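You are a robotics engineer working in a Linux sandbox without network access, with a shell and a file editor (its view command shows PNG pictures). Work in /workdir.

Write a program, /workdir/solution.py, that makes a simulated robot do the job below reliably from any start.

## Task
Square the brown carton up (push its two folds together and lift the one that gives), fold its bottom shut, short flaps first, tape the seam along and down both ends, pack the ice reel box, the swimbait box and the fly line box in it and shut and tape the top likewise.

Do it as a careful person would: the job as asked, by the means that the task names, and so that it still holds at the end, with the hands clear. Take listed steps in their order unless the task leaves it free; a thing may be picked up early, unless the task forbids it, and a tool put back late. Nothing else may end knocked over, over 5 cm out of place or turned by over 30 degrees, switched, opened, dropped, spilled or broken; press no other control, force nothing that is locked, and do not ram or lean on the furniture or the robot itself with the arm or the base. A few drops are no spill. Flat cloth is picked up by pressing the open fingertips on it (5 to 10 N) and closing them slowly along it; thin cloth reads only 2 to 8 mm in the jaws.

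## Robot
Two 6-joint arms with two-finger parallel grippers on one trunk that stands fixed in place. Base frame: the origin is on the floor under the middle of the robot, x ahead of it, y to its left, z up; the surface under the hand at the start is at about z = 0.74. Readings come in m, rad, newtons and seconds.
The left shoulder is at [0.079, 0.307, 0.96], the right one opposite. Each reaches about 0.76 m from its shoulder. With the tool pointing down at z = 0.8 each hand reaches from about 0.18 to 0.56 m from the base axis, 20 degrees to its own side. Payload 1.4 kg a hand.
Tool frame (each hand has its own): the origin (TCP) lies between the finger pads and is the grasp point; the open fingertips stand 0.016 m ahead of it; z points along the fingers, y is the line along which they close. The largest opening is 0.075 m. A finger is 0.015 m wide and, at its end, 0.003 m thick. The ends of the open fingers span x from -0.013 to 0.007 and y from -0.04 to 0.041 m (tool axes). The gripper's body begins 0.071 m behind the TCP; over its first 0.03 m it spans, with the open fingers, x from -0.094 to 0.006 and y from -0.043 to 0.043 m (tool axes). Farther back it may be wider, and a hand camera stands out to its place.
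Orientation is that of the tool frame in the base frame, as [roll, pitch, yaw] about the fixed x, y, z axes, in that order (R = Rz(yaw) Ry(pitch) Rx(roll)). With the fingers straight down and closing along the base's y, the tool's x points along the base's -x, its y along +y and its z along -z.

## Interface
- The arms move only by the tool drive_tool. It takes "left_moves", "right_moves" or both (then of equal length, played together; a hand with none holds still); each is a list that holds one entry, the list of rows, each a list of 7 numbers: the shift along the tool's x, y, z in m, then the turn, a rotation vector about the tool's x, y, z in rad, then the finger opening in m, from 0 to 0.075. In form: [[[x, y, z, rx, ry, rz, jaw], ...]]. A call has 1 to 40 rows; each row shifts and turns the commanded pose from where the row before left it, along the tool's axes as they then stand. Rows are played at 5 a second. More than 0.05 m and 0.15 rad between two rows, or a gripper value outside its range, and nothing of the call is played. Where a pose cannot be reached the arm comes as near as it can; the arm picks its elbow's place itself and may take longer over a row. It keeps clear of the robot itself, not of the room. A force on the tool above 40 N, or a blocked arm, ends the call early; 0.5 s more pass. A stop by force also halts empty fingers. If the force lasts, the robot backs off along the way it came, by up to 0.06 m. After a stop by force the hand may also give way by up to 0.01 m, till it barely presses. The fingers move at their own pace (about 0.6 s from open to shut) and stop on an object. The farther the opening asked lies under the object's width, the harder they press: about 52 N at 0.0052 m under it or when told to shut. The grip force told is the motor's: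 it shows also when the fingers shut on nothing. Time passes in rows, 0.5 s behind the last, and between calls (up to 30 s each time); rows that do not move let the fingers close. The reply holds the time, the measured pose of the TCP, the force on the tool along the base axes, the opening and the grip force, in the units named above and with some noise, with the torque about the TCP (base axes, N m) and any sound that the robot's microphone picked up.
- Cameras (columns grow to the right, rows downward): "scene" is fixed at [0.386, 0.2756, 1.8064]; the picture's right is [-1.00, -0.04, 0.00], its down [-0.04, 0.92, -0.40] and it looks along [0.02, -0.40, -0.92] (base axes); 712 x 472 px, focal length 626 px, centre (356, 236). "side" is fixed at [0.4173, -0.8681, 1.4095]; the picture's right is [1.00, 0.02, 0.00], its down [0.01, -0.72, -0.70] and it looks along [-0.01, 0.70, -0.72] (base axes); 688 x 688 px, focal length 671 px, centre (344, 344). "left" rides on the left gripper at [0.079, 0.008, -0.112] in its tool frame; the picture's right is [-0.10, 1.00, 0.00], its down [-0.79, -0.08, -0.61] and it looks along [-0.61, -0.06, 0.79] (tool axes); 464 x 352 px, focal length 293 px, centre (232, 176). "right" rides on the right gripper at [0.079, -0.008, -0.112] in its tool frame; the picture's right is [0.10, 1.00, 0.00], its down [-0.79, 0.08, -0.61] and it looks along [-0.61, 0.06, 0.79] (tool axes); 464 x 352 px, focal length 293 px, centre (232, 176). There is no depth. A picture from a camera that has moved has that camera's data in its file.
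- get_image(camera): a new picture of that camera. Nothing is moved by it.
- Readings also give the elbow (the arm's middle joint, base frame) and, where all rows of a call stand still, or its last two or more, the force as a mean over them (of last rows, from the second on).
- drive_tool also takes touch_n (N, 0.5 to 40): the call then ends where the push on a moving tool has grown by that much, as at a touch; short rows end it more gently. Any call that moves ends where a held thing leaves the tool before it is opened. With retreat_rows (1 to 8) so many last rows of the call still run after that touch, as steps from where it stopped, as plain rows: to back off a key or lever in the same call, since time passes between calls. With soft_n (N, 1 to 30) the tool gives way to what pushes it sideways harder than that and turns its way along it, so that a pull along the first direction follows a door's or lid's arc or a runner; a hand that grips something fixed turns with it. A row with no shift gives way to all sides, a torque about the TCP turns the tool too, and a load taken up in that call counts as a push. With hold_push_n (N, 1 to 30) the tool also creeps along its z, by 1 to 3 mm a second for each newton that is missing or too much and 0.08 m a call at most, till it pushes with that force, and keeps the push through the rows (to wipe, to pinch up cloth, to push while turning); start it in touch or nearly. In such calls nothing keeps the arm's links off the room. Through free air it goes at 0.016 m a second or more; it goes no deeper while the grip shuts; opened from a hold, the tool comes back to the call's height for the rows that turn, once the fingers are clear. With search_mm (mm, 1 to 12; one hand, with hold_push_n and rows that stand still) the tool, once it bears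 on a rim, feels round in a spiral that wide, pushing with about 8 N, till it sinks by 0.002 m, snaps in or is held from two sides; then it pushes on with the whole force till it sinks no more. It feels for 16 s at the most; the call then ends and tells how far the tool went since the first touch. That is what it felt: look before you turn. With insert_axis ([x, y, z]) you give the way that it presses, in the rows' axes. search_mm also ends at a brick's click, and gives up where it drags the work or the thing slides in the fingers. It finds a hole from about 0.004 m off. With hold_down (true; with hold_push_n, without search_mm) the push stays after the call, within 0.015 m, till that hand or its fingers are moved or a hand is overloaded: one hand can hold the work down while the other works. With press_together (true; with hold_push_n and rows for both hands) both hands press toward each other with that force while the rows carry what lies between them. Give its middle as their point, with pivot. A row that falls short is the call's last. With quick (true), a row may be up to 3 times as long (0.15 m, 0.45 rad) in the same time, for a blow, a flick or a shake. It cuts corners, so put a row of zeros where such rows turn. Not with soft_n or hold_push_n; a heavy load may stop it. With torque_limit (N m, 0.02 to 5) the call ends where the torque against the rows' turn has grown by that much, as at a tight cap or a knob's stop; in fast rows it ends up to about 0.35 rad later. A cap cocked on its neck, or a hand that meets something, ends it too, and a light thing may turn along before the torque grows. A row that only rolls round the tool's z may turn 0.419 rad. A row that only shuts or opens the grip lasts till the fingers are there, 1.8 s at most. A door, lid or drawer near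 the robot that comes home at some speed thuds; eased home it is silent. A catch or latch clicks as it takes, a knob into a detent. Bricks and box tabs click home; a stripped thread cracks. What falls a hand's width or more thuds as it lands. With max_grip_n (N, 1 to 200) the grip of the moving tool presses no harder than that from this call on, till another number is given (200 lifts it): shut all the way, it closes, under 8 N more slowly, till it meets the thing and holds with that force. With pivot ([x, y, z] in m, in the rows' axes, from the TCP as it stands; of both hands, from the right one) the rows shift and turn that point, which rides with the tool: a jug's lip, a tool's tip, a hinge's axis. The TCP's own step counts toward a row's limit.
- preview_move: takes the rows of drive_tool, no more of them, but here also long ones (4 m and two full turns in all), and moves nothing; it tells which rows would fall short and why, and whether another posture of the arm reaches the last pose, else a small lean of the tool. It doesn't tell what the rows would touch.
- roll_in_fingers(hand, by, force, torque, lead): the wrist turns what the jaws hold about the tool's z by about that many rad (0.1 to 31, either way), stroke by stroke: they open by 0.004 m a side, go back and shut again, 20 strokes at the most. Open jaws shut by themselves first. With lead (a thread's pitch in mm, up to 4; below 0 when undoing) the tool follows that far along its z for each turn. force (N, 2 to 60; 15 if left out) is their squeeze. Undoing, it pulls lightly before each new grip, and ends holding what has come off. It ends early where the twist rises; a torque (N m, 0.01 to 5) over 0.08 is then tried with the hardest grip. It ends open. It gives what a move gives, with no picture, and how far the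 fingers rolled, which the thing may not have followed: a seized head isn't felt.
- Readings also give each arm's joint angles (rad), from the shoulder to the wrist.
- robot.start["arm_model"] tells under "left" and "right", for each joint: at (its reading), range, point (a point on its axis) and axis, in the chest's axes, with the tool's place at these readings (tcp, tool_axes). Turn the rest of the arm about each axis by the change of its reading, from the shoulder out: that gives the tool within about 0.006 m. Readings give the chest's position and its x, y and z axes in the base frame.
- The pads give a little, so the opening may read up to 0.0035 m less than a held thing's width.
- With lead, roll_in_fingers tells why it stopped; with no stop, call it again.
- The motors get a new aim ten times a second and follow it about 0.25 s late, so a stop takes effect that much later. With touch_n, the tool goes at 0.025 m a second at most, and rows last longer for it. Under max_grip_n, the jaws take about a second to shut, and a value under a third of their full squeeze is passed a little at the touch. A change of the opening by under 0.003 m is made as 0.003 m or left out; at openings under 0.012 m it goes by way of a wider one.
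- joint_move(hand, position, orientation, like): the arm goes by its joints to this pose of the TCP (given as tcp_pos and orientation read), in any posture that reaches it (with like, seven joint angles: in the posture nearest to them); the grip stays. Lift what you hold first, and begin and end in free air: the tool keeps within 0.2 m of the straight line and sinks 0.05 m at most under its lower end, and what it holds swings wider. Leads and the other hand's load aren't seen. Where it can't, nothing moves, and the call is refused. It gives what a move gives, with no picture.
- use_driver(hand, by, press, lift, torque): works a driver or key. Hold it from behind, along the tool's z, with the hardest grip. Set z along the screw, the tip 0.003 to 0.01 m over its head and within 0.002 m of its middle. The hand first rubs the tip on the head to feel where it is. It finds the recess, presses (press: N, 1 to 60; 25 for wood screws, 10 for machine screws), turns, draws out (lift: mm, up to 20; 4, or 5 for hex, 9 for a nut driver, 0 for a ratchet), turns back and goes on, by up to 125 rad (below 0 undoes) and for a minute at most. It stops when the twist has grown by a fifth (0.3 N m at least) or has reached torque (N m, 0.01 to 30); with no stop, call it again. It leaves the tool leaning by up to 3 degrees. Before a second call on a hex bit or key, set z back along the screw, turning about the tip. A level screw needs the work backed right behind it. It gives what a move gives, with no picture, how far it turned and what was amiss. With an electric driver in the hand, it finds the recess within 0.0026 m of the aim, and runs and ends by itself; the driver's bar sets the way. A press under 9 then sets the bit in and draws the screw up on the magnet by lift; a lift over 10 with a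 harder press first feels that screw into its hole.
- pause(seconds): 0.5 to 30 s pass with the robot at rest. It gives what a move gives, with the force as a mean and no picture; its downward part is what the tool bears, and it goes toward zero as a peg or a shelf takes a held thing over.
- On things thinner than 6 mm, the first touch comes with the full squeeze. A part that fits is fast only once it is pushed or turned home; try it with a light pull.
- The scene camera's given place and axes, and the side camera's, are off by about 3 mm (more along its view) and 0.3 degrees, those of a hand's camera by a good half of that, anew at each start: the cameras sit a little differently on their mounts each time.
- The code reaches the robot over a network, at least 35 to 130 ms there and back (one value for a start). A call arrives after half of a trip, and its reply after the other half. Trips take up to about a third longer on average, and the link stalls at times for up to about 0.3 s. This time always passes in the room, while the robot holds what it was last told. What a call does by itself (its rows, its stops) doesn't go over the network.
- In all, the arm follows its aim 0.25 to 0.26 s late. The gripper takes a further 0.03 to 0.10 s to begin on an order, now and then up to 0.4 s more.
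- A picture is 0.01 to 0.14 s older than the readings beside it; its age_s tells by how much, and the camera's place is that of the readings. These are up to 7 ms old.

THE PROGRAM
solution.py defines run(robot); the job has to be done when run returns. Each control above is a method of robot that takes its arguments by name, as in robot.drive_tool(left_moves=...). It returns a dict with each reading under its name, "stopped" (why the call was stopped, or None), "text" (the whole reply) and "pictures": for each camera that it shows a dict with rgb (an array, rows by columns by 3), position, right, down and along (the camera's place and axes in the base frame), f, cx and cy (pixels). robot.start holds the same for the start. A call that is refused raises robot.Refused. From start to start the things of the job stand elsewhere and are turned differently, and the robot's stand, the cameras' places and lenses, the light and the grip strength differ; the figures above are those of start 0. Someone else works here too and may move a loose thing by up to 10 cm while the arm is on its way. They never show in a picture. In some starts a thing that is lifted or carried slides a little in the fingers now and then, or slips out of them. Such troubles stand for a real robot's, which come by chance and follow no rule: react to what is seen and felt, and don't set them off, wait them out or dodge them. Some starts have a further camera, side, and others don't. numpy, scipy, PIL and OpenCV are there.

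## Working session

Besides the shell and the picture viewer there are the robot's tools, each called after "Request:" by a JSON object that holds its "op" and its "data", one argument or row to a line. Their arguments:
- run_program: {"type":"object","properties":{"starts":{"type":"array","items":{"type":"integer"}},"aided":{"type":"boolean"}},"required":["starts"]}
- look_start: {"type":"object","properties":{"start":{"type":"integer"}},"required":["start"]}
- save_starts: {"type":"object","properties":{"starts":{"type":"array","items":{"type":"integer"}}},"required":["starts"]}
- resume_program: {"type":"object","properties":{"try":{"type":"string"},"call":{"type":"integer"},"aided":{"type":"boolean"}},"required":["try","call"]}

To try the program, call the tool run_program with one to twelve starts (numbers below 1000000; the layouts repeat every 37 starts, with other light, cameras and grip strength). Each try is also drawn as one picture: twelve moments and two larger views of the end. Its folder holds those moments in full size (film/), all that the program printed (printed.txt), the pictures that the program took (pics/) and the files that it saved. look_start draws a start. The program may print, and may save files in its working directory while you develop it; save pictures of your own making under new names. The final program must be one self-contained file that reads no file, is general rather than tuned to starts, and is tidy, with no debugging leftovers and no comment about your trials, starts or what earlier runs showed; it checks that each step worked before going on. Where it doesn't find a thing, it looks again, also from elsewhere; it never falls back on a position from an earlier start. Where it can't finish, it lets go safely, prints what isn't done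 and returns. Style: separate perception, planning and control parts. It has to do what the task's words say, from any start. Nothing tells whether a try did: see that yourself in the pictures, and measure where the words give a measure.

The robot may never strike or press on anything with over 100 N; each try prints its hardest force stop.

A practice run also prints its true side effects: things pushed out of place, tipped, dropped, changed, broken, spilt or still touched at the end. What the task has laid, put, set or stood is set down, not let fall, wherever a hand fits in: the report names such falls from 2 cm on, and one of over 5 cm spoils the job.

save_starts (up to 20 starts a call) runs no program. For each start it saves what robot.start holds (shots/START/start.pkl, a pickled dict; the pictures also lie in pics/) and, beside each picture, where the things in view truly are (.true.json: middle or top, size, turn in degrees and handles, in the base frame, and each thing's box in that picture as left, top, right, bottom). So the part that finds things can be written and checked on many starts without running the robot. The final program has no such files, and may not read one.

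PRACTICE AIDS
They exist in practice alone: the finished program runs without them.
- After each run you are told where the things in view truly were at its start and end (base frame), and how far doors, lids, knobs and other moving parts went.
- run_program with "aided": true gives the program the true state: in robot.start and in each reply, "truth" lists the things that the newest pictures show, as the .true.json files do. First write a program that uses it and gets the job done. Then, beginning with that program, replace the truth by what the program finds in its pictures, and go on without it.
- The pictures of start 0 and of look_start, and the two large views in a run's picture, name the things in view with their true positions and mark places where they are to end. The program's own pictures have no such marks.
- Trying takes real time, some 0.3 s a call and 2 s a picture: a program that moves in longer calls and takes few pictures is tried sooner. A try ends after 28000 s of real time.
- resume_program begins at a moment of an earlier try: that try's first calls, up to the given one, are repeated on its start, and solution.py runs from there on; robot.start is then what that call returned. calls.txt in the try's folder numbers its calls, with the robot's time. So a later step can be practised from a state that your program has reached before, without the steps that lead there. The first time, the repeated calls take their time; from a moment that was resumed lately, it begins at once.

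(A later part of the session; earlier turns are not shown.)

View /workdir/v/a.jpg

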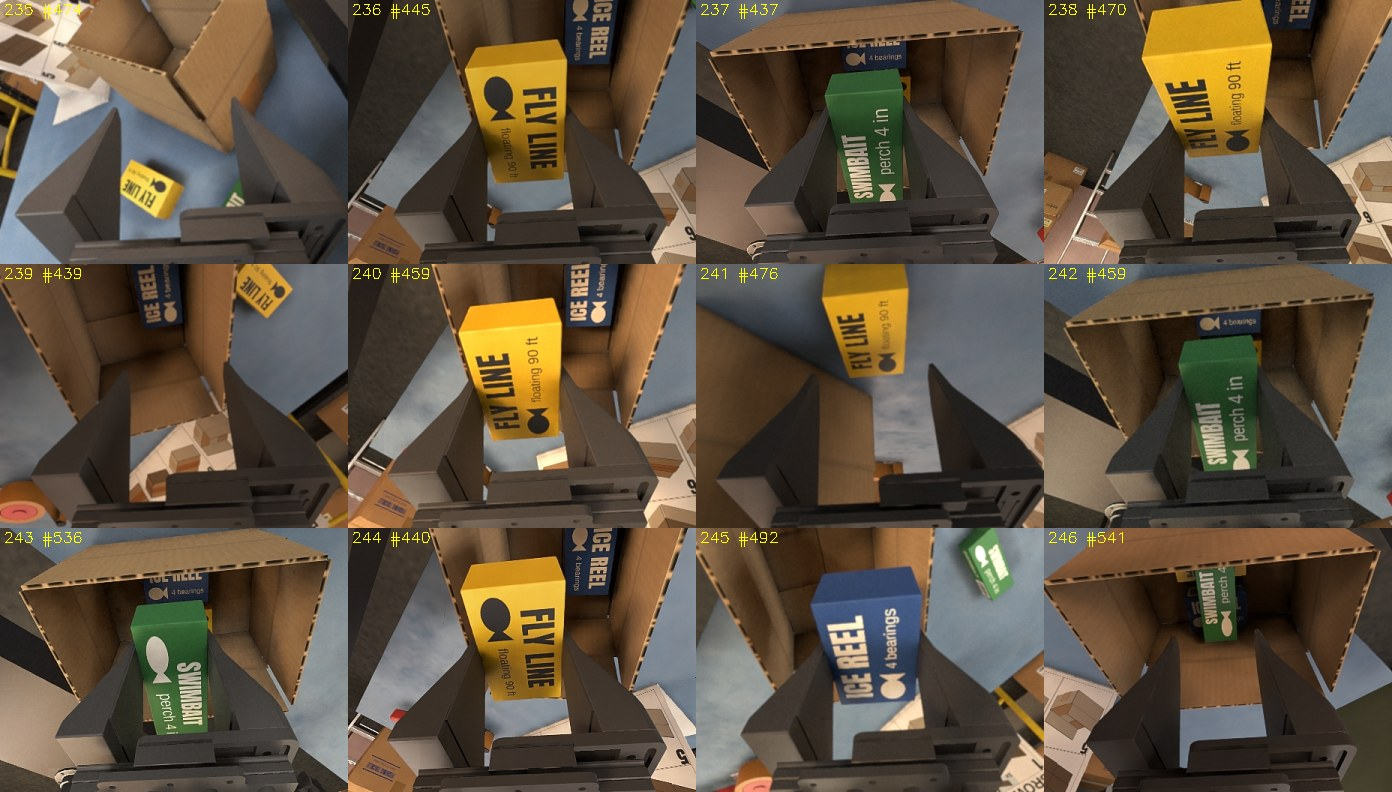

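```bash
cd /workdir; cat src/46_plan_items.py; sed -n 1,30p src/22_shapes.py; cat dev/load.py dev/mk.sh dev/at.sh
```

```text
# ----------------------------------------------------------------------------------------------
# Planning: picking boxes up, setting them aside and packing them
# ----------------------------------------------------------------------------------------------

HOVER, HOOK_DEPTH = 0.055, 0.013
FLOOR, SNUG = -0.045, 0.07
BOX_HANDY, GUN_HANDY = vec(0.38, 0.26, TABLE), vec(0.4, -0.48, TABLE)
# The ends of the carton stay free, so that the short flaps can be creased deep into it.
PACKING = {"ice reel box": upright(0.031 * Y, 0),
           "fly line box": upright(-0.032 * Y, 0),
           "swimbait box": upright(0 * Y, SHUT)}


def width_in(box, grip):
    return 2 * np.abs(grip[:3, 1]) @ box.solids[0].half


def box_grips(box):
    """Tool poses in a box's frame that take it by two upright faces, and how much speaks against each."""
    half, up = box.solids[0].half, np.rint(box.frame[2, :3])
    tilt, camera, along = grid(np.arange(-60, 61, 5) * DEG, vec(-1, 1), vec(-0.6, -0.3, 0, 0.3, 0.6))
    grips, costs = [], []
    for closing in np.eye(3):
        if closing @ up == 0 and closing @ half < 0.03:
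            length = cross(up, closing)
            axes = tool_axes(swung(-up, length, tilt), camera[:, None] * swung(length, up, tilt))
            spots = along[:, None] * length * half + (np.abs(up) @ half - 0.023) * up
            grips.append(placed(TIP, axes, spots))
            costs.append(0.12 * np.abs(along) + 0.03 * np.abs(tilt))
    return np.concatenate(grips), np.concatenate(costs)


def picks(scene, name, hand):
    """The grips with which a hand can take a box where it lies, and their worth."""
    box = scene.things[name]
    grips, costs = box_grips(box)
    tools = box.frame @ grips
    score = worth(hand, [tools, shifted(tools, HOVER * Z)], OPEN, scene.blocks(name), slack=0.004)
    balls = arm_balls(hand, tools, OPEN)
    room = np.minimum(clearance(balls[:, PALM], [TABLE_BLOCK] + box.blocks()),
                      clearance(balls, [scene.carton.hull()]) - 0.005)
    score = np.minimum(score, PER_METRE * room)
    keep = (score > LEAST) & (clearance(balls, [TABLE_BLOCK]) > 0.002)
    return grips[keep], score[keep], costs[keep]


def parking_spots(scene, name, keep_free, count=72):
    """Poses for a box in easy reach of the left hand, away from other things and from some blocks."""
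    box = scene.things[name]
    frames = scattered(box.frame, spots_in((0.24, 0.62), (0.1, 0.45), 0.025), np.arange(0, 360, 30) * DEG)
    rim = apply(frames, box.solids[0].rim(0, 0.03))
    points = with_radii(rim, np.zeros(rim.shape[1]))
    inland = scene.inland(rim).min(axis=1)
    room = np.min([clearance(points, scene.blocks(name)) - 0.03, clearance(points, keep_free), inland - 0.015], axis=0)
    reach = np.linalg.norm(frames[:, :2, 3] - ARM_BASE["left"][:2], axis=1)
    score = 2 * np.minimum(room, 0.02) + 0.3 * np.minimum(inland, 0.07) - np.maximum(np.abs(reach - 0.33) - 0.07, 0)
    order = np.argsort(0.15 * gap(frames, box.frame)[0] - score)
    return frames[order[room[order] > min(0, max(room.max() - 0.005, -0.01))][:count]]


def free_spot(scene, name, hand, grip, goal):
    """The goal for a held box, or the nearest free pose if something else has come to lie there."""
    box, blocks = scene.things[name], scene.blocks(name) + TRUNK
    frames = shifted(goal, np.column_stack(grid(*[np.arange(-8, 9) * 0.02] * 2, [0])))
    rim, tools = apply(frames, box.solids[0].rim(0, 0.02)), frames @ grip
    room = np.minimum(clearance(with_radii(rim, np.zeros(rim.shape[1])), blocks), scene.inland(rim).min(axis=1) + 0.015)
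    distance = gap(frames, goal)[0]
    free = worth(hand, [tools, shifted(tools, HOVER * Z)], OPEN, blocks, slack=0.006) > 0
    free &= room > np.where(distance > 0.01, 0.015, 0)
    return frames[np.argmin(distance + ~free)]


def plan_transfer(scene, name, goals):
    """A hand, its grip on a box and one of the goals, for a move across the table."""
    plans = []
    for hand in HANDS:
        grips, first, costs = picks(scene, name, hand)
        for rank, goal in enumerate(goals if len(grips) else ()):
            tools = goal @ grips
            score = worth(hand, [tools, shifted(tools, HOVER * Z)], OPEN, scene.blocks(name), score=first)
            rating = np.where(score > LEAST, 1 + np.minimum(score, 0.25) - costs - 0.0005 * rank, 0)
            plans.append((rating.max(), hand, grips[rating.argmax()], goal))
    return plans[best(vec(0, *[plan[0] for plan in plans]), "move the " + name) - 1][1:]


def slide_gains(scene, name, ways):
    """How much it helps to slide a thing by each of these shifts, in view of what it would run into."""
    thing = scene.things[name]
    rim = np.vstack([block.rim(0, 0.03) for block in thing.solids])
    swept = np.concatenate([apply(shifted(thing.frame, share * ways), rim) for share in (0.3, 0.6, 1)], axis=1)
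    room = np.minimum(clearance(with_radii(swept, np.zeros(swept.shape[1])), scene.blocks(name) + TRUNK),
                      scene.inland(swept).min(axis=1))
    middles, handy = thing.frame[:2, 3] + ways[:, :2], GUN_HANDY if name == GUN else BOX_HANDY
    return 10 * np.minimum(room, 0.015) - np.linalg.norm(middles - handy[:2], axis=1)


def plan_hook(scene, name):
    """A stroke in which slanting fingers reach over the far edge of a box and draw it nearer; and its pose then."""
    box, blocks, leanings = scene.things[name], scene.blocks(name) + [TABLE_BLOCK], attitudes(range(20, 61, 10), 20)
    faces = np.vstack([np.eye(3), -np.eye(3)])
    face, length = grid(np.flatnonzero(np.abs(faces @ box.frame[2, :3]) < 0.5), vec(0.04, 0.07, 0.11))
    normals = faces[face] @ box.frame[:3, :3].T
    slides = -length[:, None] * normals
    gains = slide_gains(scene, name, slides - 0.01 * normals)

    def hook(choice):
        hand, k = choice
        edge = apply(box.frame, (faces[face[k]] + np.rint(box.frame[2, :3])) * box.solids[0].half) - HOOK_DEPTH * Z
        pick, behind = grid(np.flatnonzero((leanings[:, :, 2] @ normals[k] > 0.2) & (leanings[:, 2, 0] < 0.25)),
                            vec(0.02, 0.03, 0.04))
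        first = placed(TIP, leanings[pick], edge + behind[:, None] * normals[k])
        way = -(behind + length[k] - 0.015)[:, None] * normals[k]
        tools = np.array([shifted(first, 0.04 * Z), *(shifted(first, share * way) for share in np.linspace(0, 1, 5)),
                          shifted(first, way + 0.01 * normals[k] + 0.04 * Z)])
        score = worth(hand, tools, 0, blocks, score=PER_METRE * clearance(arm_balls(hand, first, 0), box.blocks()))
        rating = np.minimum(score, 0.2) - 0.1 * np.abs(leanings[pick, :, 2] @ cross(Z, normals[k])) - behind
        chosen = best(np.where(score > LEAST, 1 + rating, 0), "reach behind the " + name)
        return rating[chosen] + 4 * gains[k], Stroke(hand, tools[:, chosen]), shifted(box.frame, slides[k])

    helpful = np.flatnonzero(gains > slide_gains(scene, name, np.zeros((1, 3)))[0] + 0.01)
    return best_plan(hook, itertools.product(HANDS, some(helpful, f"to draw the {name} to")))[1:]


def backed(board, depth):
    """A board made thicker on its outer face, so that it cannot pass between the balls that stand for a hand."""
    return Block(board.frame @ pose(depth / 2 * Z), 2 * board.half + depth * Z)


def packing_ways(carton, box, level):
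    """Ways for a box from over the carton down to its place, by moment and candidate, and how much speaks against each.

    The hand fills the carton nearly from end to end, so the box may lean, dip and shift a little to suit it.
    """
    spot = PACKING[box.name]
    lean, half_turn, dip, shift = grid(np.unique(np.sign(spot[1, 3]) * vec(8, 12, 16)) * DEG, vec(0, np.pi),
                                       np.linspace(-10, 10, 9) * DEG, np.linspace(-0.008, 0.008, 5))
    up = np.rint(box.frame[2, :3])
    length = Y if up[0] else X
    axes = (rot(lean[:, None] * X) @ spot[:3, :3] @ rot(dip[:, None] * Y) @ rot(half_turn[:, None] * Z)
            @ np.array([length, cross(up, length), up]))
    heights = level - (axes[:, 2] @ box.corners().T).min(axis=1)
    goals = pose(apply(spot, shift[:, None] * X) + heights[:, None] * Z, axes)
    over = (crease(Y)[2] + FLAP + 0.015 - level) * Z - 0.5 * spot[1, 3] * Y
    ways = np.array([shifted(goals, rise) for rise in (over, over / 2 + 0.0275 * Z, 0.055 * Z, 0.025 * Z, 0 * Z)])
    return carton.frame @ ways, 0.1 * np.abs(lean) + 0.25 * np.abs(dip) + 2 * np.abs(shift)


def plan_packing(scene, name, level, held=None):
    """The worth, the hand, its grip on a box, and the box's way down to a level in the carton.

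    Held is the hand and the grip, if the box has been taken already.
    """
    carton, box, plans = scene.carton, scene.things[name], []
    blocks = scene.blocks(CARTON, *ITEMS) + [backed(board, 0.02) for board in carton.blocks()]
    ways, against = packing_ways(carton, box, level)
    for hand in held[:1] if held else HANDS:
        grips, first, costs = (held[1][None], vec(AMPLE), vec(0)) if held else picks(scene, name, hand)
        way, grip = np.nonzero(np.abs((ways[-1, :, None] @ grips)[..., 2, 0]) < 0.25)
        if len(way):
            tools = ways[::-1, way] @ grips[grip]
            score = worth(hand, tools, width_in(box, grips[0]) + 0.006, blocks, slack=0.005 if held else 0.001)
            rating = 2 * np.minimum(score, 0.2) + 0.2 * np.minimum(first[grip], 0.2) - 0.2 * costs[grip] - against[way]
            k = np.argmax(rating + (score > (LEAST if held else SNUG)))
            plans.append((score[k] * (held is not None or score[k] > SNUG), hand, grips[grip[k]], ways[:, way[k]]))
    return plans[best(vec(0, *[plan[0] for plan in plans]), "pack the " + name) - 1]


def packing_stands(scene, name, level):
    """Poses on the table from which a box can be packed, for one that cannot be from where it lies."""
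    box = scene.things[name]
    spots = (spot for spot in parking_spots(scene, name, [scene.carton.hull()], 240)[::5]
             if planned_worth(plan_packing, scene.having(at(box, spot)), name, level))
    return list(itertools.islice(spots, 8))


# ----------------------------------------------------------------------------------------------
# Shapes of the things. A carton's frame lies amid its walls, x along the seam, z toward the end at work
# ----------------------------------------------------------------------------------------------

TABLE = 0.74
BOARD, FLAP = 0.0035, 0.0764
INSIDE, OUTSIDE = vec(0.22, 0.15), vec(0.227, 0.157, 0.101)
SIDES = (X, -X, Y, -Y)
SHORTS, LONGS = (0, 1), (2, 3)
SHUT = np.pi / 2
LID = 0.0524
FLAT = 2 * DEG
CARTON, GUN, LEAFLET = "brown carton", "tape gun", "leaflet"
ITEMS = {"ice reel box": ("blue", (0.085, 0.056, 0.04)),
         "fly line box": ("yellow", (0.09, 0.052, 0.035)),
         "swimbait box": ("green", (0.125, 0.045, 0.03))}
HANDLE, ROLL, ROLLER = vec(-0.091, -0.017, 0), vec(0.036, 0.0085, 0), vec(0.1415, -0.0505, 0)
ROLL_RADIUS, ROLLER_RADIUS, GUN_WIDTH, GUN_WEIGHT, GUN_WEIGHT_POINT = 0.054, 0.012, 0.058, 4.0, vec(0.02, 0, 0)
GUN_ON_HUB = rot(-4 * DEG * Y) @ rot(np.pi * X)
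GUN_ON_EDGE = [rot(over * SHUT * X) @ rot(pitch * DEG * Z) for over, pitch in ((-1, -21), (-1, 27), (-1, 47), (1, 7))]
CORNERS = np.column_stack(grid(*[[-1, 1]] * 3))


class Block:
    """A box."""

    def __init__(self, frame, size):
        self.frame, self.half = frame, np.asarray(size, float) / 2

    def corners(self):
import sys,glob,time,json
exec(''.join(open(f).read() for f in sorted(glob.glob('/workdir/src/*.py')))+"RESUME='';STOP_BEFORE=99;NO_SIDE=0;KEEP_VIEWS=0;SPLIT=''\n"+open('/workdir/dev/wrap.py').read())
Dev.log=open('/dev/null','w')
class NoCal:
    def camera(s,c,g): return g
def plain_view(f):
    p=json.load(open(f[:-4]+'.json'));p['rgb']=cv2.imread(f)[...,::-1];return View(f[:-4].split('_')[-1],p,NoCal(),[])
#!/bin/bash
# mk.sh [KEY=value ...] : development build.  RESUME=runs/x/state_k.pkl STOP=n NO_SIDE=1 KEEP=1 EXTRA=file
cd /workdir; RESUME=; STOP=99; NO_SIDE=0; KEEP=0; EXTRA=; SPLIT=; for a in "$@"; do eval "$a"; done
{ cat src/*.py; echo "RESUME='/workdir/$RESUME';STOP_BEFORE=$STOP;NO_SIDE=$NO_SIDE;KEEP_VIEWS=$KEEP;SPLIT='$SPLIT'"; cat dev/wrap.py $EXTRA; } > solution.py; python3 -c "import ast;ast.parse(open('solution.py').read())"
#!/bin/bash
# at.sh RUN STEP : the call at which to resume
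d=$(ls -d /workdir/runs/$1*); python3 - "$d" "$2" <<'E'
import sys
d,k=sys.argv[1:]; t=1000*float(open(f'{d}/state_{k}.key').readline())
L=[l.split() for l in open(d+'/calls.txt')]; L=[l for l in L if len(l)>3 and l[3]=='pause']
print(d.split('/')[-1],k,min(L,key=lambda l:abs(float(l[1])-t)))
E
```

```bash
cd /workdir && cat src/49_plan_places.py; sed -n 60,219p src/22_shapes.py
```

```text
# ----------------------------------------------------------------------------------------------
# Planning: the places on the table at which both arms can do each part of the work
# ----------------------------------------------------------------------------------------------

SQUARING_PLACE = upright(vec(0.41, -0.06, TABLE), -105 * DEG)
LYING_PLACE = upright(vec(0.425, -0.11, TABLE), -113 * DEG)
TAPING_PLACE = upright(vec(0.425, -0.19, TABLE), -45 * DEG)
ROLLING_PLACE = upright(vec(0.425, -0.09, TABLE), -95 * DEG)
PACKING_PLACE = upright(vec(0.335, 0.075, TABLE), -44 * DEG)
WORK_AREA = Block(pose((0.36, -0.18, TABLE)), (0.44, 0.66, 0.2))


def around(place, shift, turn):
    """Places near one, the nearest first."""
    steps = np.linspace(-1, 1, 9)
    x, y, yaw = grid(shift * steps, shift * steps, turn * steps[::2])
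    order = np.argsort(np.hypot(x, y) + 0.15 * np.abs(yaw), kind="stable")
    return shifted(place @ upright(vec(0, 0, 0), yaw), np.column_stack([x, y, 0 * x]))[order]


def free_places(scene, carton, places, attitude=np.eye(3), room=0.025, overhang=0.015):
    """The carton's poses at those places where it has the table under it and keeps clear of other things."""
    frames = carton.resting(places @ pose(axes=attitude))
    rim = apply(frames, at(carton, pose()).hull().rim(0, 0.03))
    rooms = clearance(with_radii(rim, np.zeros(rim.shape[1])), scene.blocks(CARTON) + TRUNK)
    free = rooms > np.clip(rooms.max() - 0.003, 0, room)
    support = scene.inland(rim).min(axis=1) + overhang
    return some(frames[free & (support > min(0, support[free].max(initial=-0.03) - 0.01))], "for the carton")


def either_way(frames):
    """Each pose and its half turn about the vertical."""
    return np.array([frame @ upright(vec(0, 0, 0), turn) for frame in frames for turn in (0, np.pi)])


def around_right(place, shift, turn, rate):
    """Places near one; the nearer to the robot they are, the more they are turned for the right arm's sake."""
    places = around(place, shift, turn)
    return places @ upright(vec(0, 0, 0), -rate * np.maximum(place[0, 3] - places[:, 0, 3], 0))


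def taping_places(scene):
    return free_places(scene.without(*ITEMS), Carton(0), around_right(TAPING_PLACE, 0.06, 10 * DEG, 4))


def gun_is_in_the_way(scene):
    return gap(taping_places(scene)[0], taping_places(scene.without(GUN))[0])[0] > 0.01


def packing_places(scene):
    return free_places(scene, Carton(0, lower=[SHUT] * 4), around(PACKING_PLACE, 0.08, 20 * DEG), room=0.012,
                       overhang=0.064)


def needed_room(scene, squaring_place):
    """The blocks of air that the carton and the hands will take up."""
    blocks = [WORK_AREA, Block(packing_places(scene.without(*ITEMS))[0], (0.26, 0.19, 0.3))]
    if scene.carton.is_flat():
        sweep = between(scene.carton.place() @ FLAT_MIDDLE, squaring_place @ FLAT_MIDDLE, np.linspace(0, 1, 6))
        blocks += [Block(frame, np.add(FLAT_SIZE, 0.04)) for frame in sweep]
    return blocks


def intrusion(box, blocks):
    return -min(block.distance(apply(box.frame, box.solids[0].rim(0, 0.02))).min() for block in blocks)


def is_handy(scene, name):
    """Whether the left hand can well take a box with the open carton at its packing place, or a little nearer."""
    place = packing_places(scene.without(*ITEMS))[0]
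    nearer = 0.02 * unit((scene.things[name].frame - place)[:3, 3] * (1, 1, 0))
    later = scene.having(Carton(0, lower=[SHUT] * 4, frame=shifted(place, nearer)))
    return np.any(picks(later, name, "left")[1] > 3 * LEAST)


def handy_spots(scene, name, keep_free):
    """Poses for a box outside some blocks, at which it will be handy for packing."""
    box = scene.things[name]
    spots = (spot for spot in parking_spots(scene, name, keep_free, 360)[::5]
             if is_handy(scene.having(at(box, spot)), name))
    return list(itertools.islice(spots, 16))


def best_place(scene, places, planner):
    """Of the carton's present pose and some places spread widely, the one that suits a piece of work best."""
    frames = [scene.carton.frame, *scene.carton.resting(places[::len(places) // 20 + 1])]
    worths = vec(*[planned_worth(planner, scene.having(at(scene.carton, frame))) for frame in frames])
    return frames[np.argmax(np.minimum(worths, 0.16) - 0.3 * gap(np.array(frames), frames[0])[0])]


def rolling_places(scene):
    """Poses for a carton that stands on its open end, from which it can be rolled onto its side."""
    return free_places(scene, scene.carton, around(ROLLING_PLACE, 0.04, 8 * DEG), rot(np.pi * X), room=0.012)


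def lying_places(scene):
    """Poses for a lying carton, with the end at work toward the robot, at which the right hand can take a flap."""
    places = around_right(LYING_PLACE, 0.072, 4 * DEG, 2.5)
    return free_places(scene, scene.carton, places, rot(SHUT * X), room=0.008, overhang=0.06)


def plan_lay_down(scene):
    return plan_squeeze(scene, lying_places(scene)[:30:5])


def plan_stand_up(scene, places):
    """The pinch that stands a lying carton on its far end, at the first of these places if it can."""
    goals = either_way(np.concatenate([places[:1], places[3:20:8], places[40::40]]))
    return plan_pinch(scene, [scene.carton.resting(goal) for goal in goals], swinging_ways)


def squaring_worths(scene, places):
    """How good these places are for squaring the carton: in reach, on the table and clear of the other things."""
    room, support = flat_room(scene, places)
    return np.min([Squaring(places, FLAT).worth(scene.blocks(CARTON)), 20 * room, 10 * support + 0.1], axis=0)


def stand_up_worth(scene, place):
    return planned_worth(plan_stand_up, scene.having(Carton(0, frame=lying(place, SHUT))), taping_places(scene))


def plan_squaring_place(scene):
    """Where to square the carton, so that it is also handy for standing it up; and the worth of that place."""
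    places = around(SQUARING_PLACE, 0.06, 8 * DEG)
    score = squaring_worths(scene, places)
    distance, angle = gap(places, SQUARING_PLACE)
    plans = []
    for index in np.argsort(distance + 0.15 * angle - np.minimum(score, 0.22))[:12]:
        plans.append((places[index], min(score[index], stand_up_worth(scene, places[index]) + 0.02)))
        if plans[-1][1] > 0.2:
            break
    return max(plans, key=lambda plan: plan[1])




def moved(frame, blocks, grown=0.0):
    return [Block(frame @ block.frame, 2 * (block.half + grown)) for block in blocks]


def disc(middle, radius, height, strips=6):
    size = 2 * radius * np.cos(np.pi / 2 / strips), 2 * radius * np.sin(np.pi / 2 / strips), height
    return [Block(upright(middle, np.pi * k / strips), size) for k in range(strips)]


def crease(side):
    """The middle of the upper crease of the wall that faces this way."""
    return side * (np.append(INSIDE, 0) + BOARD) / 2 + Z * (0.0467 if side[0] else 0.0506)


def span(side):
    return INSIDE[1] if side[0] else INSIDE[0]


def wall(side):
    return Block(pose(crease(side) * (1, 1, 0), np.column_stack([Z, cross(side, Z), side])),
                 (2 * crease(side)[2], span(side), BOARD))


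def flap(side, angle, end=1):
    """A flap of the upper (1) or lower (-1) end; its x runs out from the crease and its z faces outward."""
    out, face = swung(end * Z, -side, angle), swung(side, end * Z, angle)
    return Block(pose(crease(side) * (1, 1, end) + out * FLAP / 2, np.column_stack([out, cross(face, out), face])),
                 (FLAP, span(side) - 2 * BOARD, BOARD))


def lying(place, opened):
    """The frame of a carton that lies on a long wall at this place, whose x runs to the fold that lifts."""
    height = BOARD + INSIDE[1] / 2 * np.sin(opened)
    return place @ pose(height * Z + INSIDE[1] / 2 * np.cos(opened) * X, np.column_stack([X, Z, -Y]))


class Thing:
    """Something on the table: coloured parts to know it by, screens that may hide these, solid blocks, and a pose."""

    screens = ()

    def __init__(self, name, parts, solids, screens=()):
        self.name, self.parts, self.solids, self.screens = name, parts, solids, screens
        self.frame = None

    def blocks(self, grown=0.0):
        return [] if self.frame is None else moved(self.frame, self.solids, grown)

    def corners(self):
        return np.vstack([block.corners() for block in self.solids])

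    def hull(self):
        low, high = self.corners().min(axis=0), self.corners().max(axis=0)
        return Block(self.frame @ pose((low + high) / 2), high - low)

    def load(self, grip):
        """The thing as balls in the frame of the tool that holds it so."""
        return np.vstack([block.balls(0.03) for block in moved(inverse(grip), self.solids)])

    def resting(self, frames):
        """These poses, raised or lowered onto the table."""
        return shifted(frames, (TABLE - apply(frames, self.corners())[..., 2].min(axis=-1))[..., None] * Z)


class Carton(Thing):
    """Four walls that may lean, with flaps at both ends; their angles are in the order of SIDES."""

    def __init__(self, lean=FLAT - SHUT, upper=(0, 0, 0, 0), lower=(0, 0, 0, 0), frame=None):
        self.lean, self.upper, self.lower = lean, vec(*upper), vec(*lower)
        hinge = -INSIDE[1] / 2 * Y
        skew = INSIDE[1] * (swung(Y, -X, lean) - Y)
        self.seats = [shifted(turned(pose(), lean * Z, hinge + side * INSIDE[0] / 2), -skew / 2) if side[0]
                      else pose(skew * side[1] / 2) for side in SIDES]
        solids = [moved(seat, [wall(side), flap(side, high), flap(side, low, -1)])
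                  for seat, side, high, low in zip(self.seats, SIDES, upper, lower)]
        super().__init__(CARTON, {"card": sum(solids, [])}, sum(solids, []))
        self.frame = frame

    def changed(self, **changes):
        return Carton(**{"lean": self.lean, "upper": self.upper, "lower": self.lower, "frame": self.frame, **changes})

    def folded(self, flaps, angle):
        return self.changed(upper=np.where(np.isin(range(4), flaps), angle, self.upper))

    def seat(self, index):
        """The frame in which one wall and its flaps lie as they would in a square carton."""
        return self.frame @ self.seats[index]

    def without_flap(self, index):
        return [block for k, block in enumerate(self.blocks()) if k != 3 * index + 1]

    def squared(self, index):
        """The carton with its walls square, and one of them where it is."""
        return self.changed(lean=0, frame=self.seat(index))

    def place(self):
        """Where the lower wall of a lying carton is."""
        return self.frame @ inverse(lying(pose(), self.lean + SHUT))

    def is_flat(self):
        return self.lean < 2 * FLAT - SHUT

    def stands(self):
        return self.frame[2, 2] > 0.7

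    def half_turned(self):
        """The same carton, described with its x and y reversed."""
        order = [1, 0, 3, 2]
        return Carton(self.lean, self.upper[order], self.lower[order], self.frame @ pose(axes=rot(np.pi * Z)))

    def rightward(self):
        """The same carton, described with its x toward the robot's right."""
        return self.half_turned() if self.frame[1, 0] > 0 else self

    def like(self, frame):
        """The same carton, described so that it rests as at this pose and is turned least from it."""
        return min(self, self.half_turned(),
                   key=lambda twin: gap(twin.frame, frame)[1] - 4 * twin.frame[2, :3] @ frame[2, :3])

    def other_end(self):
        """The same carton, described with the other end as the one at work."""
        order = [0, 1, 3, 2]
        return Carton(-self.lean, self.lower[order], self.upper[order], self.frame @ pose(axes=rot(np.pi * X)))


def opening_stages(place):
    """The carton lying at a place: squared up, half open and flat."""
    return [Carton(opened - SHUT, frame=lying(place, opened)) for opened in (85 * DEG, 45 * DEG, FLAT)]


def item(name):
    colour, size = ITEMS[name]
    return Thing(name, {colour: [Block(pose(), size)]}, [Block(pose(), size)])


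def tape_gun():
    """Its x runs from the handle to the nose; it lies on its steel plate, with z up."""
    handle = Block(pose(HANDLE), (0.125, 0.022, 0.032))
    nose = [Block(pose((0.107, -0.035, 0)), (0.036, 0.055, GUN_WIDTH)), Block(pose(ROLLER), (0.024, 0.024, GUN_WIDTH))]
    plate = Block(pose((0.03, 0, -0.028)), (0.15, 0.058, 0.002))
    rounded_handle = [Block(pose(HANDLE), size) for size in ((0.125, 0.022, 0.026), (0.125, 0.014, 0.034))]
    return Thing(GUN, {"red": rounded_handle + disc(ROLL + 0.0225 * Z, 0.0375, 0.003)},
                 [handle] + nose + disc(ROLL, ROLL_RADIUS, GUN_WIDTH, strips=3),
                 [plate] + disc(ROLL - 0.004 * Z, 0.052, 0.044, strips=3))


def quarters_over(frame):
    """By how many quarter turns about its handle a gun has rolled from lying hub up."""
    return round(np.arctan2(frame[2, 1], frame[2, 2]) / SHUT)


def leaflet():
    """A board that leans back from its lower edge, with a stand behind it."""
    up = swung(Z, X, 24 * DEG)
    board = Block(pose(0.1475 * up, np.column_stack([up, Y, cross(up, Y)])), (0.295, 0.42, 0.002))
    return Thing(LEAFLET, {"paper": [board]}, [board, Block(pose((0.145, 0, 0.1)), (0.11, 0.42, 0.2))])
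```

```bash
cd /workdir && cat dev/wrap.py | cut -c1-220; ls runs/108_start300; grep -n "def lower" -A22 src/60_rig.py; grep -n "def inspect_load" -A22 src/62_lookout.py
```

```text
# ======================= development wrapper (not part of the program) =======================
import pickle, sys, types, glob, time, traceback, os, builtins
np.set_printoptions(precision=3, suppress=True, linewidth=220)
def wrap(angle, period=2 * np.pi): return (angle + period / 2) % period - period / 2
class Dev:
    truth = {}; fresh = (); calls = 0; clock = 0; log = None; job = None; nview = 0
def dlog(*a):
    print(f'[{Dev.calls} {Dev.clock:.0f}s]', *a, file=Dev.log, flush=True)
class Spy:
    def __init__(s, robot):
        s.robot = robot; s.start = robot.start; s.Refused = robot.Refused; s.note(robot.start)
        if NO_SIDE and 'side' in s.start.get('pictures', {}):
            s.start = dict(s.start); s.start['pictures'] = {k: v for k, v in s.start['pictures'].items() if k != 'side'}
    def note(s, r):
        Dev.clock = r.get('clock', Dev.clock)
        for t in r.get('truth') or []:
            n = t['name'].replace('red ', ''); o = Dev.truth.get(n)
            if o and (n in ITEMS or n == GUN) and n not in [v[0] for v in (Dev.job.rig.held.values() if Dev.job else ())] and (np.linalg.norm(np.subtract(t['centre'], o['centre'])) > .004 or abs(t['yaw'] - o['yaw']) > 3)
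                dlog('   MOVED', n, o['centre'], o['yaw'], '->', t['centre'], t['yaw'], t['tilt'])
        for t in r.get('truth') or []: Dev.truth[t['name'].replace('brown carton ', '').replace('red ', '')] = t
        Dev.fresh = [t['name'].replace('brown carton ', '').replace('red ', '') for t in r.get('truth') or []]
    def __getattr__(s, name):
        def call(**kw):
            r = getattr(s.robot, name)(**kw); Dev.calls += 1; s.note(r)
            if name != 'get_image':
                ex = [l for l in r['text'].split('\n') if l and not l.startswith(('left_', 'right_', 'clock', 'chest', 'left joints', 'right joints', 'stops so far'))]
                if ex: dlog('   !', ex)
            return r
        return call
def state():
    T = Dev.truth
    if 'brown carton' not in T: return ''
    g = lambda n: (f"{T[n]['now']:.0f}" + ('' if n in Dev.fresh else '?')) if n in T else '-'
    c = T['brown carton']
    return f"w{g('right wall')} b " + ' '.join(g(n + ' bottom flap') for n in ('left', 'right', 'front', 'back')) + ' t ' + ' '.join(g(n + ' top flap') for n in ('left', 'right', 'front', 'back')) + f" @{c['centre'][0]:.
def xyy(f): return f"({f[0,3]:.3f},{f[1,3]:.3f},{f[2,3]:.3f},{heading(f[:3,0])/DEG:.0f})"
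def error(thing):
    T = Dev.truth
    if thing.name not in T: return 'no truth'
    t = T[thing.name]; stale = '' if thing.name in Dev.fresh else '(stale)'
    if thing.name == CARTON:
        mine = [thing.blocks()[k].frame[:3, 3] for k in (6, 9)]
        e = min((m - t['centre'] for m in mine), key=np.linalg.norm)
        ax = np.array(T['front bottom flap']['axis']) if 'front bottom flap' in T else swung(X, Y, t['yaw'] * DEG)
        return f"err{(1000*e).round(1)} {wrap(heading(thing.frame[:3,0])-heading(ax),np.pi)/DEG:+.1f}d lean{thing.lean/DEG:.1f} up{(thing.upper/DEG).round()} {stale} {state()}"
    return f"err{(1000*(thing.frame[:3,3]-t['centre'])).round(1)} {wrap(heading(thing.frame[:3,0])-t['yaw']*DEG,2*np.pi if thing.name==GUN else np.pi)/DEG:+.1f}d tilt{t['tilt']} {stale}"
def caller(skip=('follow', 'play', 'f', 'travel', 'look', 'rest', 'make_way')):
    f = sys._getframe(2); names = []
    while f and f.f_code.co_name in skip: names.append(f.f_code.co_name); f = f.f_back
    return f'{f.f_code.co_name}:{f.f_lineno}' + ('>travel' if 'travel' in names else '')
def patch(cls, name, after):
    old = getattr(cls, name)
    def f(s, *a, **k):
        r = old(s, *a, **k); after(s, r, *a, **k); return r
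    setattr(cls, name, f)
def true_blocks():
    out = {}
    for n, t in Dev.truth.items():
        if 'pivot' in t:
            c, a = np.array(t['centre']), unit(np.array(t['axis'], float)); o = c - t['pivot']; o = unit(o - a * (o @ a))
            short = n.split()[0] in ('left', 'right')
            size = (FLAP, (0.143 if short else 0.213), BOARD) if 'flap' in n else ((0.15, 0.0934, BOARD) if short else (0.22, 0.101, BOARD))
            out[''.join(w[0] for w in n.split()) + ('' if n in Dev.fresh else '?')] = Block(pose(c, np.column_stack([o, a, cross(o, a)])), size)
        elif n in ITEMS and t['tilt'] < 10: out[n[:3]] = Block(upright(vec(*t['centre']), t['yaw'] * DEG), ITEMS[n][1])
        elif n == GUN and t['tilt'] < 10:
            for k, b in enumerate(moved(upright(vec(*t['centre']), t['yaw'] * DEG), tape_gun().solids)): out[f'gun{min(k,2)}' + "'" * (k - 2)] = b
    out['table'] = TABLE_BLOCK
    return out
def contacts(rig, h, near=.003):
    balls = rig.balls(h); o = ''
    for n, b in true_blocks().items():
        if h in rig.held and n[:3] in rig.held[h][0]: continue
        d = b.distance(balls[:, :3]) - balls[:, 3]
        for g, sl in (('f', FINGERS), ('P', PALM), ('L', LINKS), ('H', slice(59, None))):
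            if len(d[sl]) and d[sl].min() < near: k = d[sl].argmin(); o += f" {g}{k % 15 if g == 'f' else k}:{n}{1000*d[sl].min():+.0f}"
    return o
def after_follow(s, r, paths, *a, **k):
    o = caller()
    for h in paths:
        d = inverse(s.sent[h]) @ read_pose(s.reading, h)
        o += f" | {h[0]}{s.at(h)[:3,3]} e{(1000*(read_pose(s.reading,h)[:3,3]-s.sent[h][:3,3])).round()} {np.linalg.norm(rotvec_of(d))/DEG:.1f}d F{s.force(h).round()} g{1000*s.gap(h):.0f}{contacts(s, h)}"
        if h in s.held and s.held[h][0] in Dev.fresh:
            n, g = s.held[h]; f = s.at(h) @ inverse(g); o += f" held{(1000 * (np.array(Dev.truth[n]['centre']) - f[:3, 3]) @ s.at(h)[:3, :3]).round()}"
    dlog(o + (roller_note(s) if 'right' in paths else ''), '' if 'travel' in o else state())
patch(Rig, 'follow', after_follow)
_follow = Rig.follow
def f(s, paths, *a, **k):
    who = caller().split(':')[0]; n = len(next(iter(paths.values())))
    if who not in SPLIT.split(',') or n < 4 or 'travel' in caller(): return _follow(s, paths, *a, **k)
    for i in range(0, n, 2):
        r = _follow(s, {h: p[i:i + 2] for h, p in paths.items()}, *a, **k)
        if KEEP_VIEWS:
            c = 'side' if 'side' in s.calibration.cameras else 'scene'
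            cv2.imwrite(f'snap_{Dev.calls:04d}.png', np.asarray(s.robot.get_image(camera=c)['pictures'][c]['rgb'], np.uint8)[..., ::-1])
    return r
Rig.follow = f
patch(Rig, 'set_fingers', lambda s, r, h, *a, **k: dlog('fingers', h, f"{1000*s.gap(h):.1f}mm {s.reading[h+'_gripper_force']}N"))
patch(Rig, 'pause', lambda s, r, *a: dlog('pause', a, state()))
patch(Lookout, 'locate', lambda s, r, name, views, *a: dlog('LOC', name, xyy(r.frame), [v.camera[:2] for v in views], error(r)))
patch(Lookout, 'search', lambda s, r, thing, *a: dlog('FOUND', r.name, xyy(r.frame), error(r)))
patch(Lookout, 'inspect_flaps', lambda s, r, *a: dlog('FLAPS', xyy(s.scene.carton.frame), error(s.scene.carton)))
patch(Calibration, 'fit', lambda s, r, *a: dlog('CAL', r.hits, r.shown, [(s.offsets[h] / DEG).round(1) for h in HANDS], error(r.thing)))
_view_init = View.__init__
def view_init(s, camera, picture, calibration, arms):
    _view_init(s, camera, picture, calibration, arms)
    s.recipe = (int(np.asarray(picture['rgb'], np.int64).sum()), {k: v for k, v in picture.items() if k != 'rgb'}, [np.float32(a) for a in arms])
View.__init__ = view_init
def keep(kind, *what):
    with open('fits.pkl', 'ab') as h: Dump(h).dump((Dev.calls, kind, dict(Dev.truth), *what))
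_refined = refined
def after_load(s, g, hand, *a, **k):
    n = s.rig.held[hand][0]; t = Dev.truth.get(n); f = s.scene.things[n].frame; o = ''
    if t:
        o = f"err{(1000*(f[:3,3]-t['centre']) @ f[:3,:3]).round(1)}"
        if n == GUN: o += f" handle{(1000*(apply(f,HANDLE)-t['handles'][0]) @ f[:3,:3]).round(1)}"
    dlog('LOAD', n, g[:3, 3].round(4), g[:3, 2].round(3), o, '' if n in Dev.fresh else '(stale)')
patch(Lookout, 'inspect_load', after_load)
def refined(views, thing, *a):
    fit = _refined(views, thing, *a)
    if sys._getframe(1).f_code.co_name in ('glance', '<genexpr>', 'inspect_flaps', 'inspect_load') and sys._getframe(2).f_code.co_name != 'find':
        dlog('   fit', thing.name, fit.hits, fit.shown, f'{fit.share:.2f}'); keep('refined', views, thing, a, fit.thing)
    return fit
_find = find
def find(views, thing, *a):
    fit = _find(views, thing, *a); dlog('   find', thing.name, fit.hits, fit.shown, f'{fit.share:.2f}', len(views)); keep('find', views, thing, a, fit.thing); return fit
_wfr = with_flap_read
def with_flap_read(views, carton, index, hiding, trust=2.0):
    r = _wfr(views, carton, index, hiding, trust)
    if abs(r.upper[index] - carton.upper[index]) > 12 * DEG: dlog('   flap', index, round(carton.upper[index] / DEG), '->', round(r.upper[index] / DEG)); keep('flap', views, carton, (hiding, index, trust), r)
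    return r
class Dump(pickle.Pickler):
    def persistent_id(s, o):
        if isinstance(o, Spy): return 'robot'
        if isinstance(o, View): return ('view', o.camera, o.frame, *o.recipe)
        if isinstance(o, (type, types.FunctionType)) and globals().get(o.__name__) is o: return o.__name__
    def reducer_override(s, o):
        if globals().get(type(o).__name__) is type(o) and hasattr(o, '__dict__') and type(o).__module__ == Dev.__module__: return (object.__new__, (type(o),), o.__dict__)
        return NotImplemented
def dump(o, f):
    with open(f, 'wb') as h: Dump(h).dump(o)
    np.savetxt(f[:-3] + 'key', state_key(o[0].rig.reading))
def state_key(r): return vec(r['clock'] / 1000, *r['left_tcp_pos'], *r['right_tcp_pos'], *r['left_joint angles'], *r['right_joint angles'])
def undump(f, robot=None):
    class U(pickle.Unpickler):
        def persistent_load(s, p): return robot if p == 'robot' else globals()[p]
    return U(open(f, 'rb')).load()
def run(robot):
    Dev.log = open('log.txt', 'w'); spy = Spy(robot); first = 0; t0 = time.time()
    if robot.start['clock'] > 0:
        f = os.environ.get('STATE') or RESUME
        if not f.endswith('pkl'):
            f = min(glob.glob('/workdir/runs/*/state_*.key'), key=lambda p: np.abs(np.loadtxt(p) - state_key(robot.start)).sum())[:-3] + 'pkl'
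            print('state', f[14:], np.abs(np.loadtxt(f[:-3] + 'key') - state_key(robot.start)).sum().round(3))
        job, first, Dev.calls, Dev.truth = undump(f, spy); job.rig.reading = robot.start if 'left_tcp_pos' in robot.start else job.rig.reading
        Dev.fresh = (); job.rig.calibration.take(job.rig.calibration.values)
    else: job = Job(spy)
    Dev.job = job
    for k, (name, step) in enumerate(job.steps()):
        if k < first: continue
        if k >= STOP_BEFORE: break
        job.rig.pause(0.5); dump((job, k, Dev.calls, Dev.truth), f'state_{k}.pkl'); dlog('=====', k, name, f'real={time.time()-t0:.0f}')
        try: step()
        except Exception:
            tb = traceback.extract_tb(sys.exc_info()[2]); print('FAILED', k, name, repr(sys.exc_info()[1]), '<'.join(f'{f.name}:{f.lineno}' for f in tb[::-1][:6])); return
    job.rig.pause(0.5); dump((job, k + (k < STOP_BEFORE), Dev.calls, Dev.truth), f'state_{k + (k < STOP_BEFORE)}.pkl')
    print(f'end call {Dev.calls} t={Dev.clock:.0f} real={time.time()-t0:.0f}', state())
_print = builtins.print
def print(*a, **k):
    _print(*a, **k)
    if 'file' not in k and Dev.log: _print('PRINT', *a, file=Dev.log, flush=True)
def revive(robot, f):
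    """For experiments at any call: the job of an earlier state, with the hands where they are now."""
    Dev.log = open('log.txt', 'w'); spy = Spy(robot)
    job, _, _, truth = undump('/workdir/runs/' + f, spy); Dev.truth = {**truth, **Dev.truth}; Dev.job = job; rig = job.rig; rig.calibration.take(rig.calibration.values)
    rig.reading = robot.start if 'left_tcp_pos' in robot.start else spy.pause(seconds=.5)
    rig.sent = {h: read_pose(rig.reading, h) for h in HANDS}
    rig.openings = {h: 0 if rig.reading[h + '_gripper_force'] > 2 else min(rig.gap(h), OPEN) for h in HANDS}
    return job
_tape_contrasts = tape_contrasts if 'tape_contrasts' in globals() else None
def tape_contrasts(*a):
    r = _tape_contrasts(*a); dlog('TAPE', r.round(2)); return r
def roller_note(rig):
    if rig.held.get('right', [0])[0] != GUN or GUN not in Dev.truth or 'handles' not in Dev.truth[GUN]: return ''
    F = inverse(rig.scene.carton.frame); g = F @ rig.at('right') @ inverse(rig.held['right'][1]); t = Dev.truth[GUN]
    c, h = (apply(F, vec(*p)) for p in (t['centre'], t['handles'][0]))
    a = np.arctan2((c - h)[2], (c - h)[0]) - np.arctan2(.017, .091); r = c + ROLLER[0] * swung(X, Z, a) + ROLLER[1] * swung(Z, -X, a)
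    return f" roller{(1000*apply(g, ROLLER)).round()} true{(1000*r).round()}" if abs(r[1]) < .03 and abs(r[0]) < .2 else ''
import warnings
warnings.showwarning = lambda m, *a, **k: Dev.log and dlog('WARN', m, [f"{f.name}:{f.lineno}" for f in traceback.extract_stack()[-7:-2]])

# line coverage
COVER = set()
def start_cover():
    mon, me = sys.monitoring, start_cover.__code__.co_filename
    def line(code, n):
        if code.co_filename == me: COVER.add(n)
        return mon.DISABLE
    mon.use_tool_id(3, 'cover'); mon.register_callback(3, mon.events.LINE, line); mon.set_events(3, mon.events.LINE)
_run = run
def covered(fn):
    def g(robot):
        start_cover()
        try: return fn(robot)
        finally: open('cover.txt', 'w').write(' '.join(map(str, sorted(COVER))))
    return g
run = covered(_run)
calls.txt
cover.txt
film
film.png
fits.pkl
log.txt
pics
printed.txt
solution.py
state_0.key
state_0.pkl
state_1.key
state_1.pkl
state_10.key
state_10.pkl
state_11.key
state_11.pkl
state_12.key
state_12.pkl
state_13.key
state_13.pkl
state_14.key
state_14.pkl
state_15.key
state_15.pkl
state_16.key
state_16.pkl
state_2.key
state_2.pkl
state_3.key
state_3.pkl
state_4.key
state_4.pkl
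state_5.key
state_5.pkl
state_6.key
state_6.pkl
state_7.key
state_7.pkl
state_8.key
state_8.pkl
state_9.key
state_9.pkl
81:    def lower(self, hand, tools, leeway=0.008):
82-        """Take a hand gently down through some poses; it may bear on something only at about the last one's height."""
83-        if self.follow({hand: tools}, 0.03, touch_n=10) and self.at(hand)[2, 3] > tools[-1][2, 3] + leeway:
84-            raise Mishap(f"the {hand} hand has met something on its way down")
85-
86-    def call(self, control, **arguments):
87-        """Gives what has cut the call short, if anything."""
88-        try:
89-            self.reading = control(**arguments)
90-        except self.robot.Refused as refusal:
91-            return "refused: " + str(refusal)
92-        lines, trouble = self.reading["text"].split("\n"), self.reading["stopped"]
93-        self.heard += [sound for line in lines if line.startswith("heard") for sound in re.findall(r"\w+", line)]
94-        if trouble:
95-            self.sent = {hand: read_pose(self.reading, hand) for hand in HANDS}
96-        for hand, (name, grip) in list(self.held.items()):
97-            thing, frame = self.scene.things[name], self.at(hand) @ inverse(grip)
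98-            if self.gap(hand) < 0.012 or f"({hand} hand): the held thing left" in str(trouble):
99-                self.fallen.add(self.release(hand))
100-                frame, trouble = thing.resting(frame), f"the {name} has slipped out of the fingers"
101-            self.scene.put(at(thing, frame))
102-        return trouble or next((line for line in lines if "out of reach" in line), None)
103-
151:    def inspect_load(self, hand, from_aside=False):
152-        """Find out how a thing sits in a hand's fingers; from aside, the other hand's camera sees how it is tilted."""
153-        rig, (name, _), other = self.rig, self.rig.held[hand], OTHER[hand]
154-        thing, tool, aside = self.scene.things[name], rig.at(hand), []
155-        if from_aside:
156-            aside = [self.look(other, apply(thing.frame, thing.solids[0].corners()), distance=0.28,
157-                               facing=tool[:3, 1] * np.sign(tool[:3, 1] @ (ARM_BASE[other] - tool[:3, 3])))]
158-            aside[0].doubt = 0.02
159-        views, hiding = self.views(hand), self.scene.hiding(name)
160-        fit = refined(aside + views, thing, hiding, NARROWING, tool)
161-        if max(fit.share, refined(views, fit.thing, hiding, NARROWING[-1:], tool).share) < LIKELY:
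162-            raise Mishap(f"the {name} has shifted in the fingers")
163-        self.scene.put(fit.thing)
164-        rig.held[hand] = name, inverse(fit.thing.frame) @ tool
165-        return rig.held[hand][1]
166-
167-    def look_on_flaps(self, first):
168-        """Views of the standing carton's upper end from both hands, one after the other, and from the fixed cameras."""
169-        frame = self.scene.carton.rightward().frame
170-        points = apply(frame, np.column_stack(grid((-0.11, 0, 0.11), (-0.07, 0.07), [LID])))
171-        return [self.look(hand, points, facing=unit(Z - 0.7 * SIDE[hand] * frame[:3, 0]), distance=0.27)
172-                for hand in (first, OTHER[first]) if hand not in self.rig.held] + self.views()
173-
```

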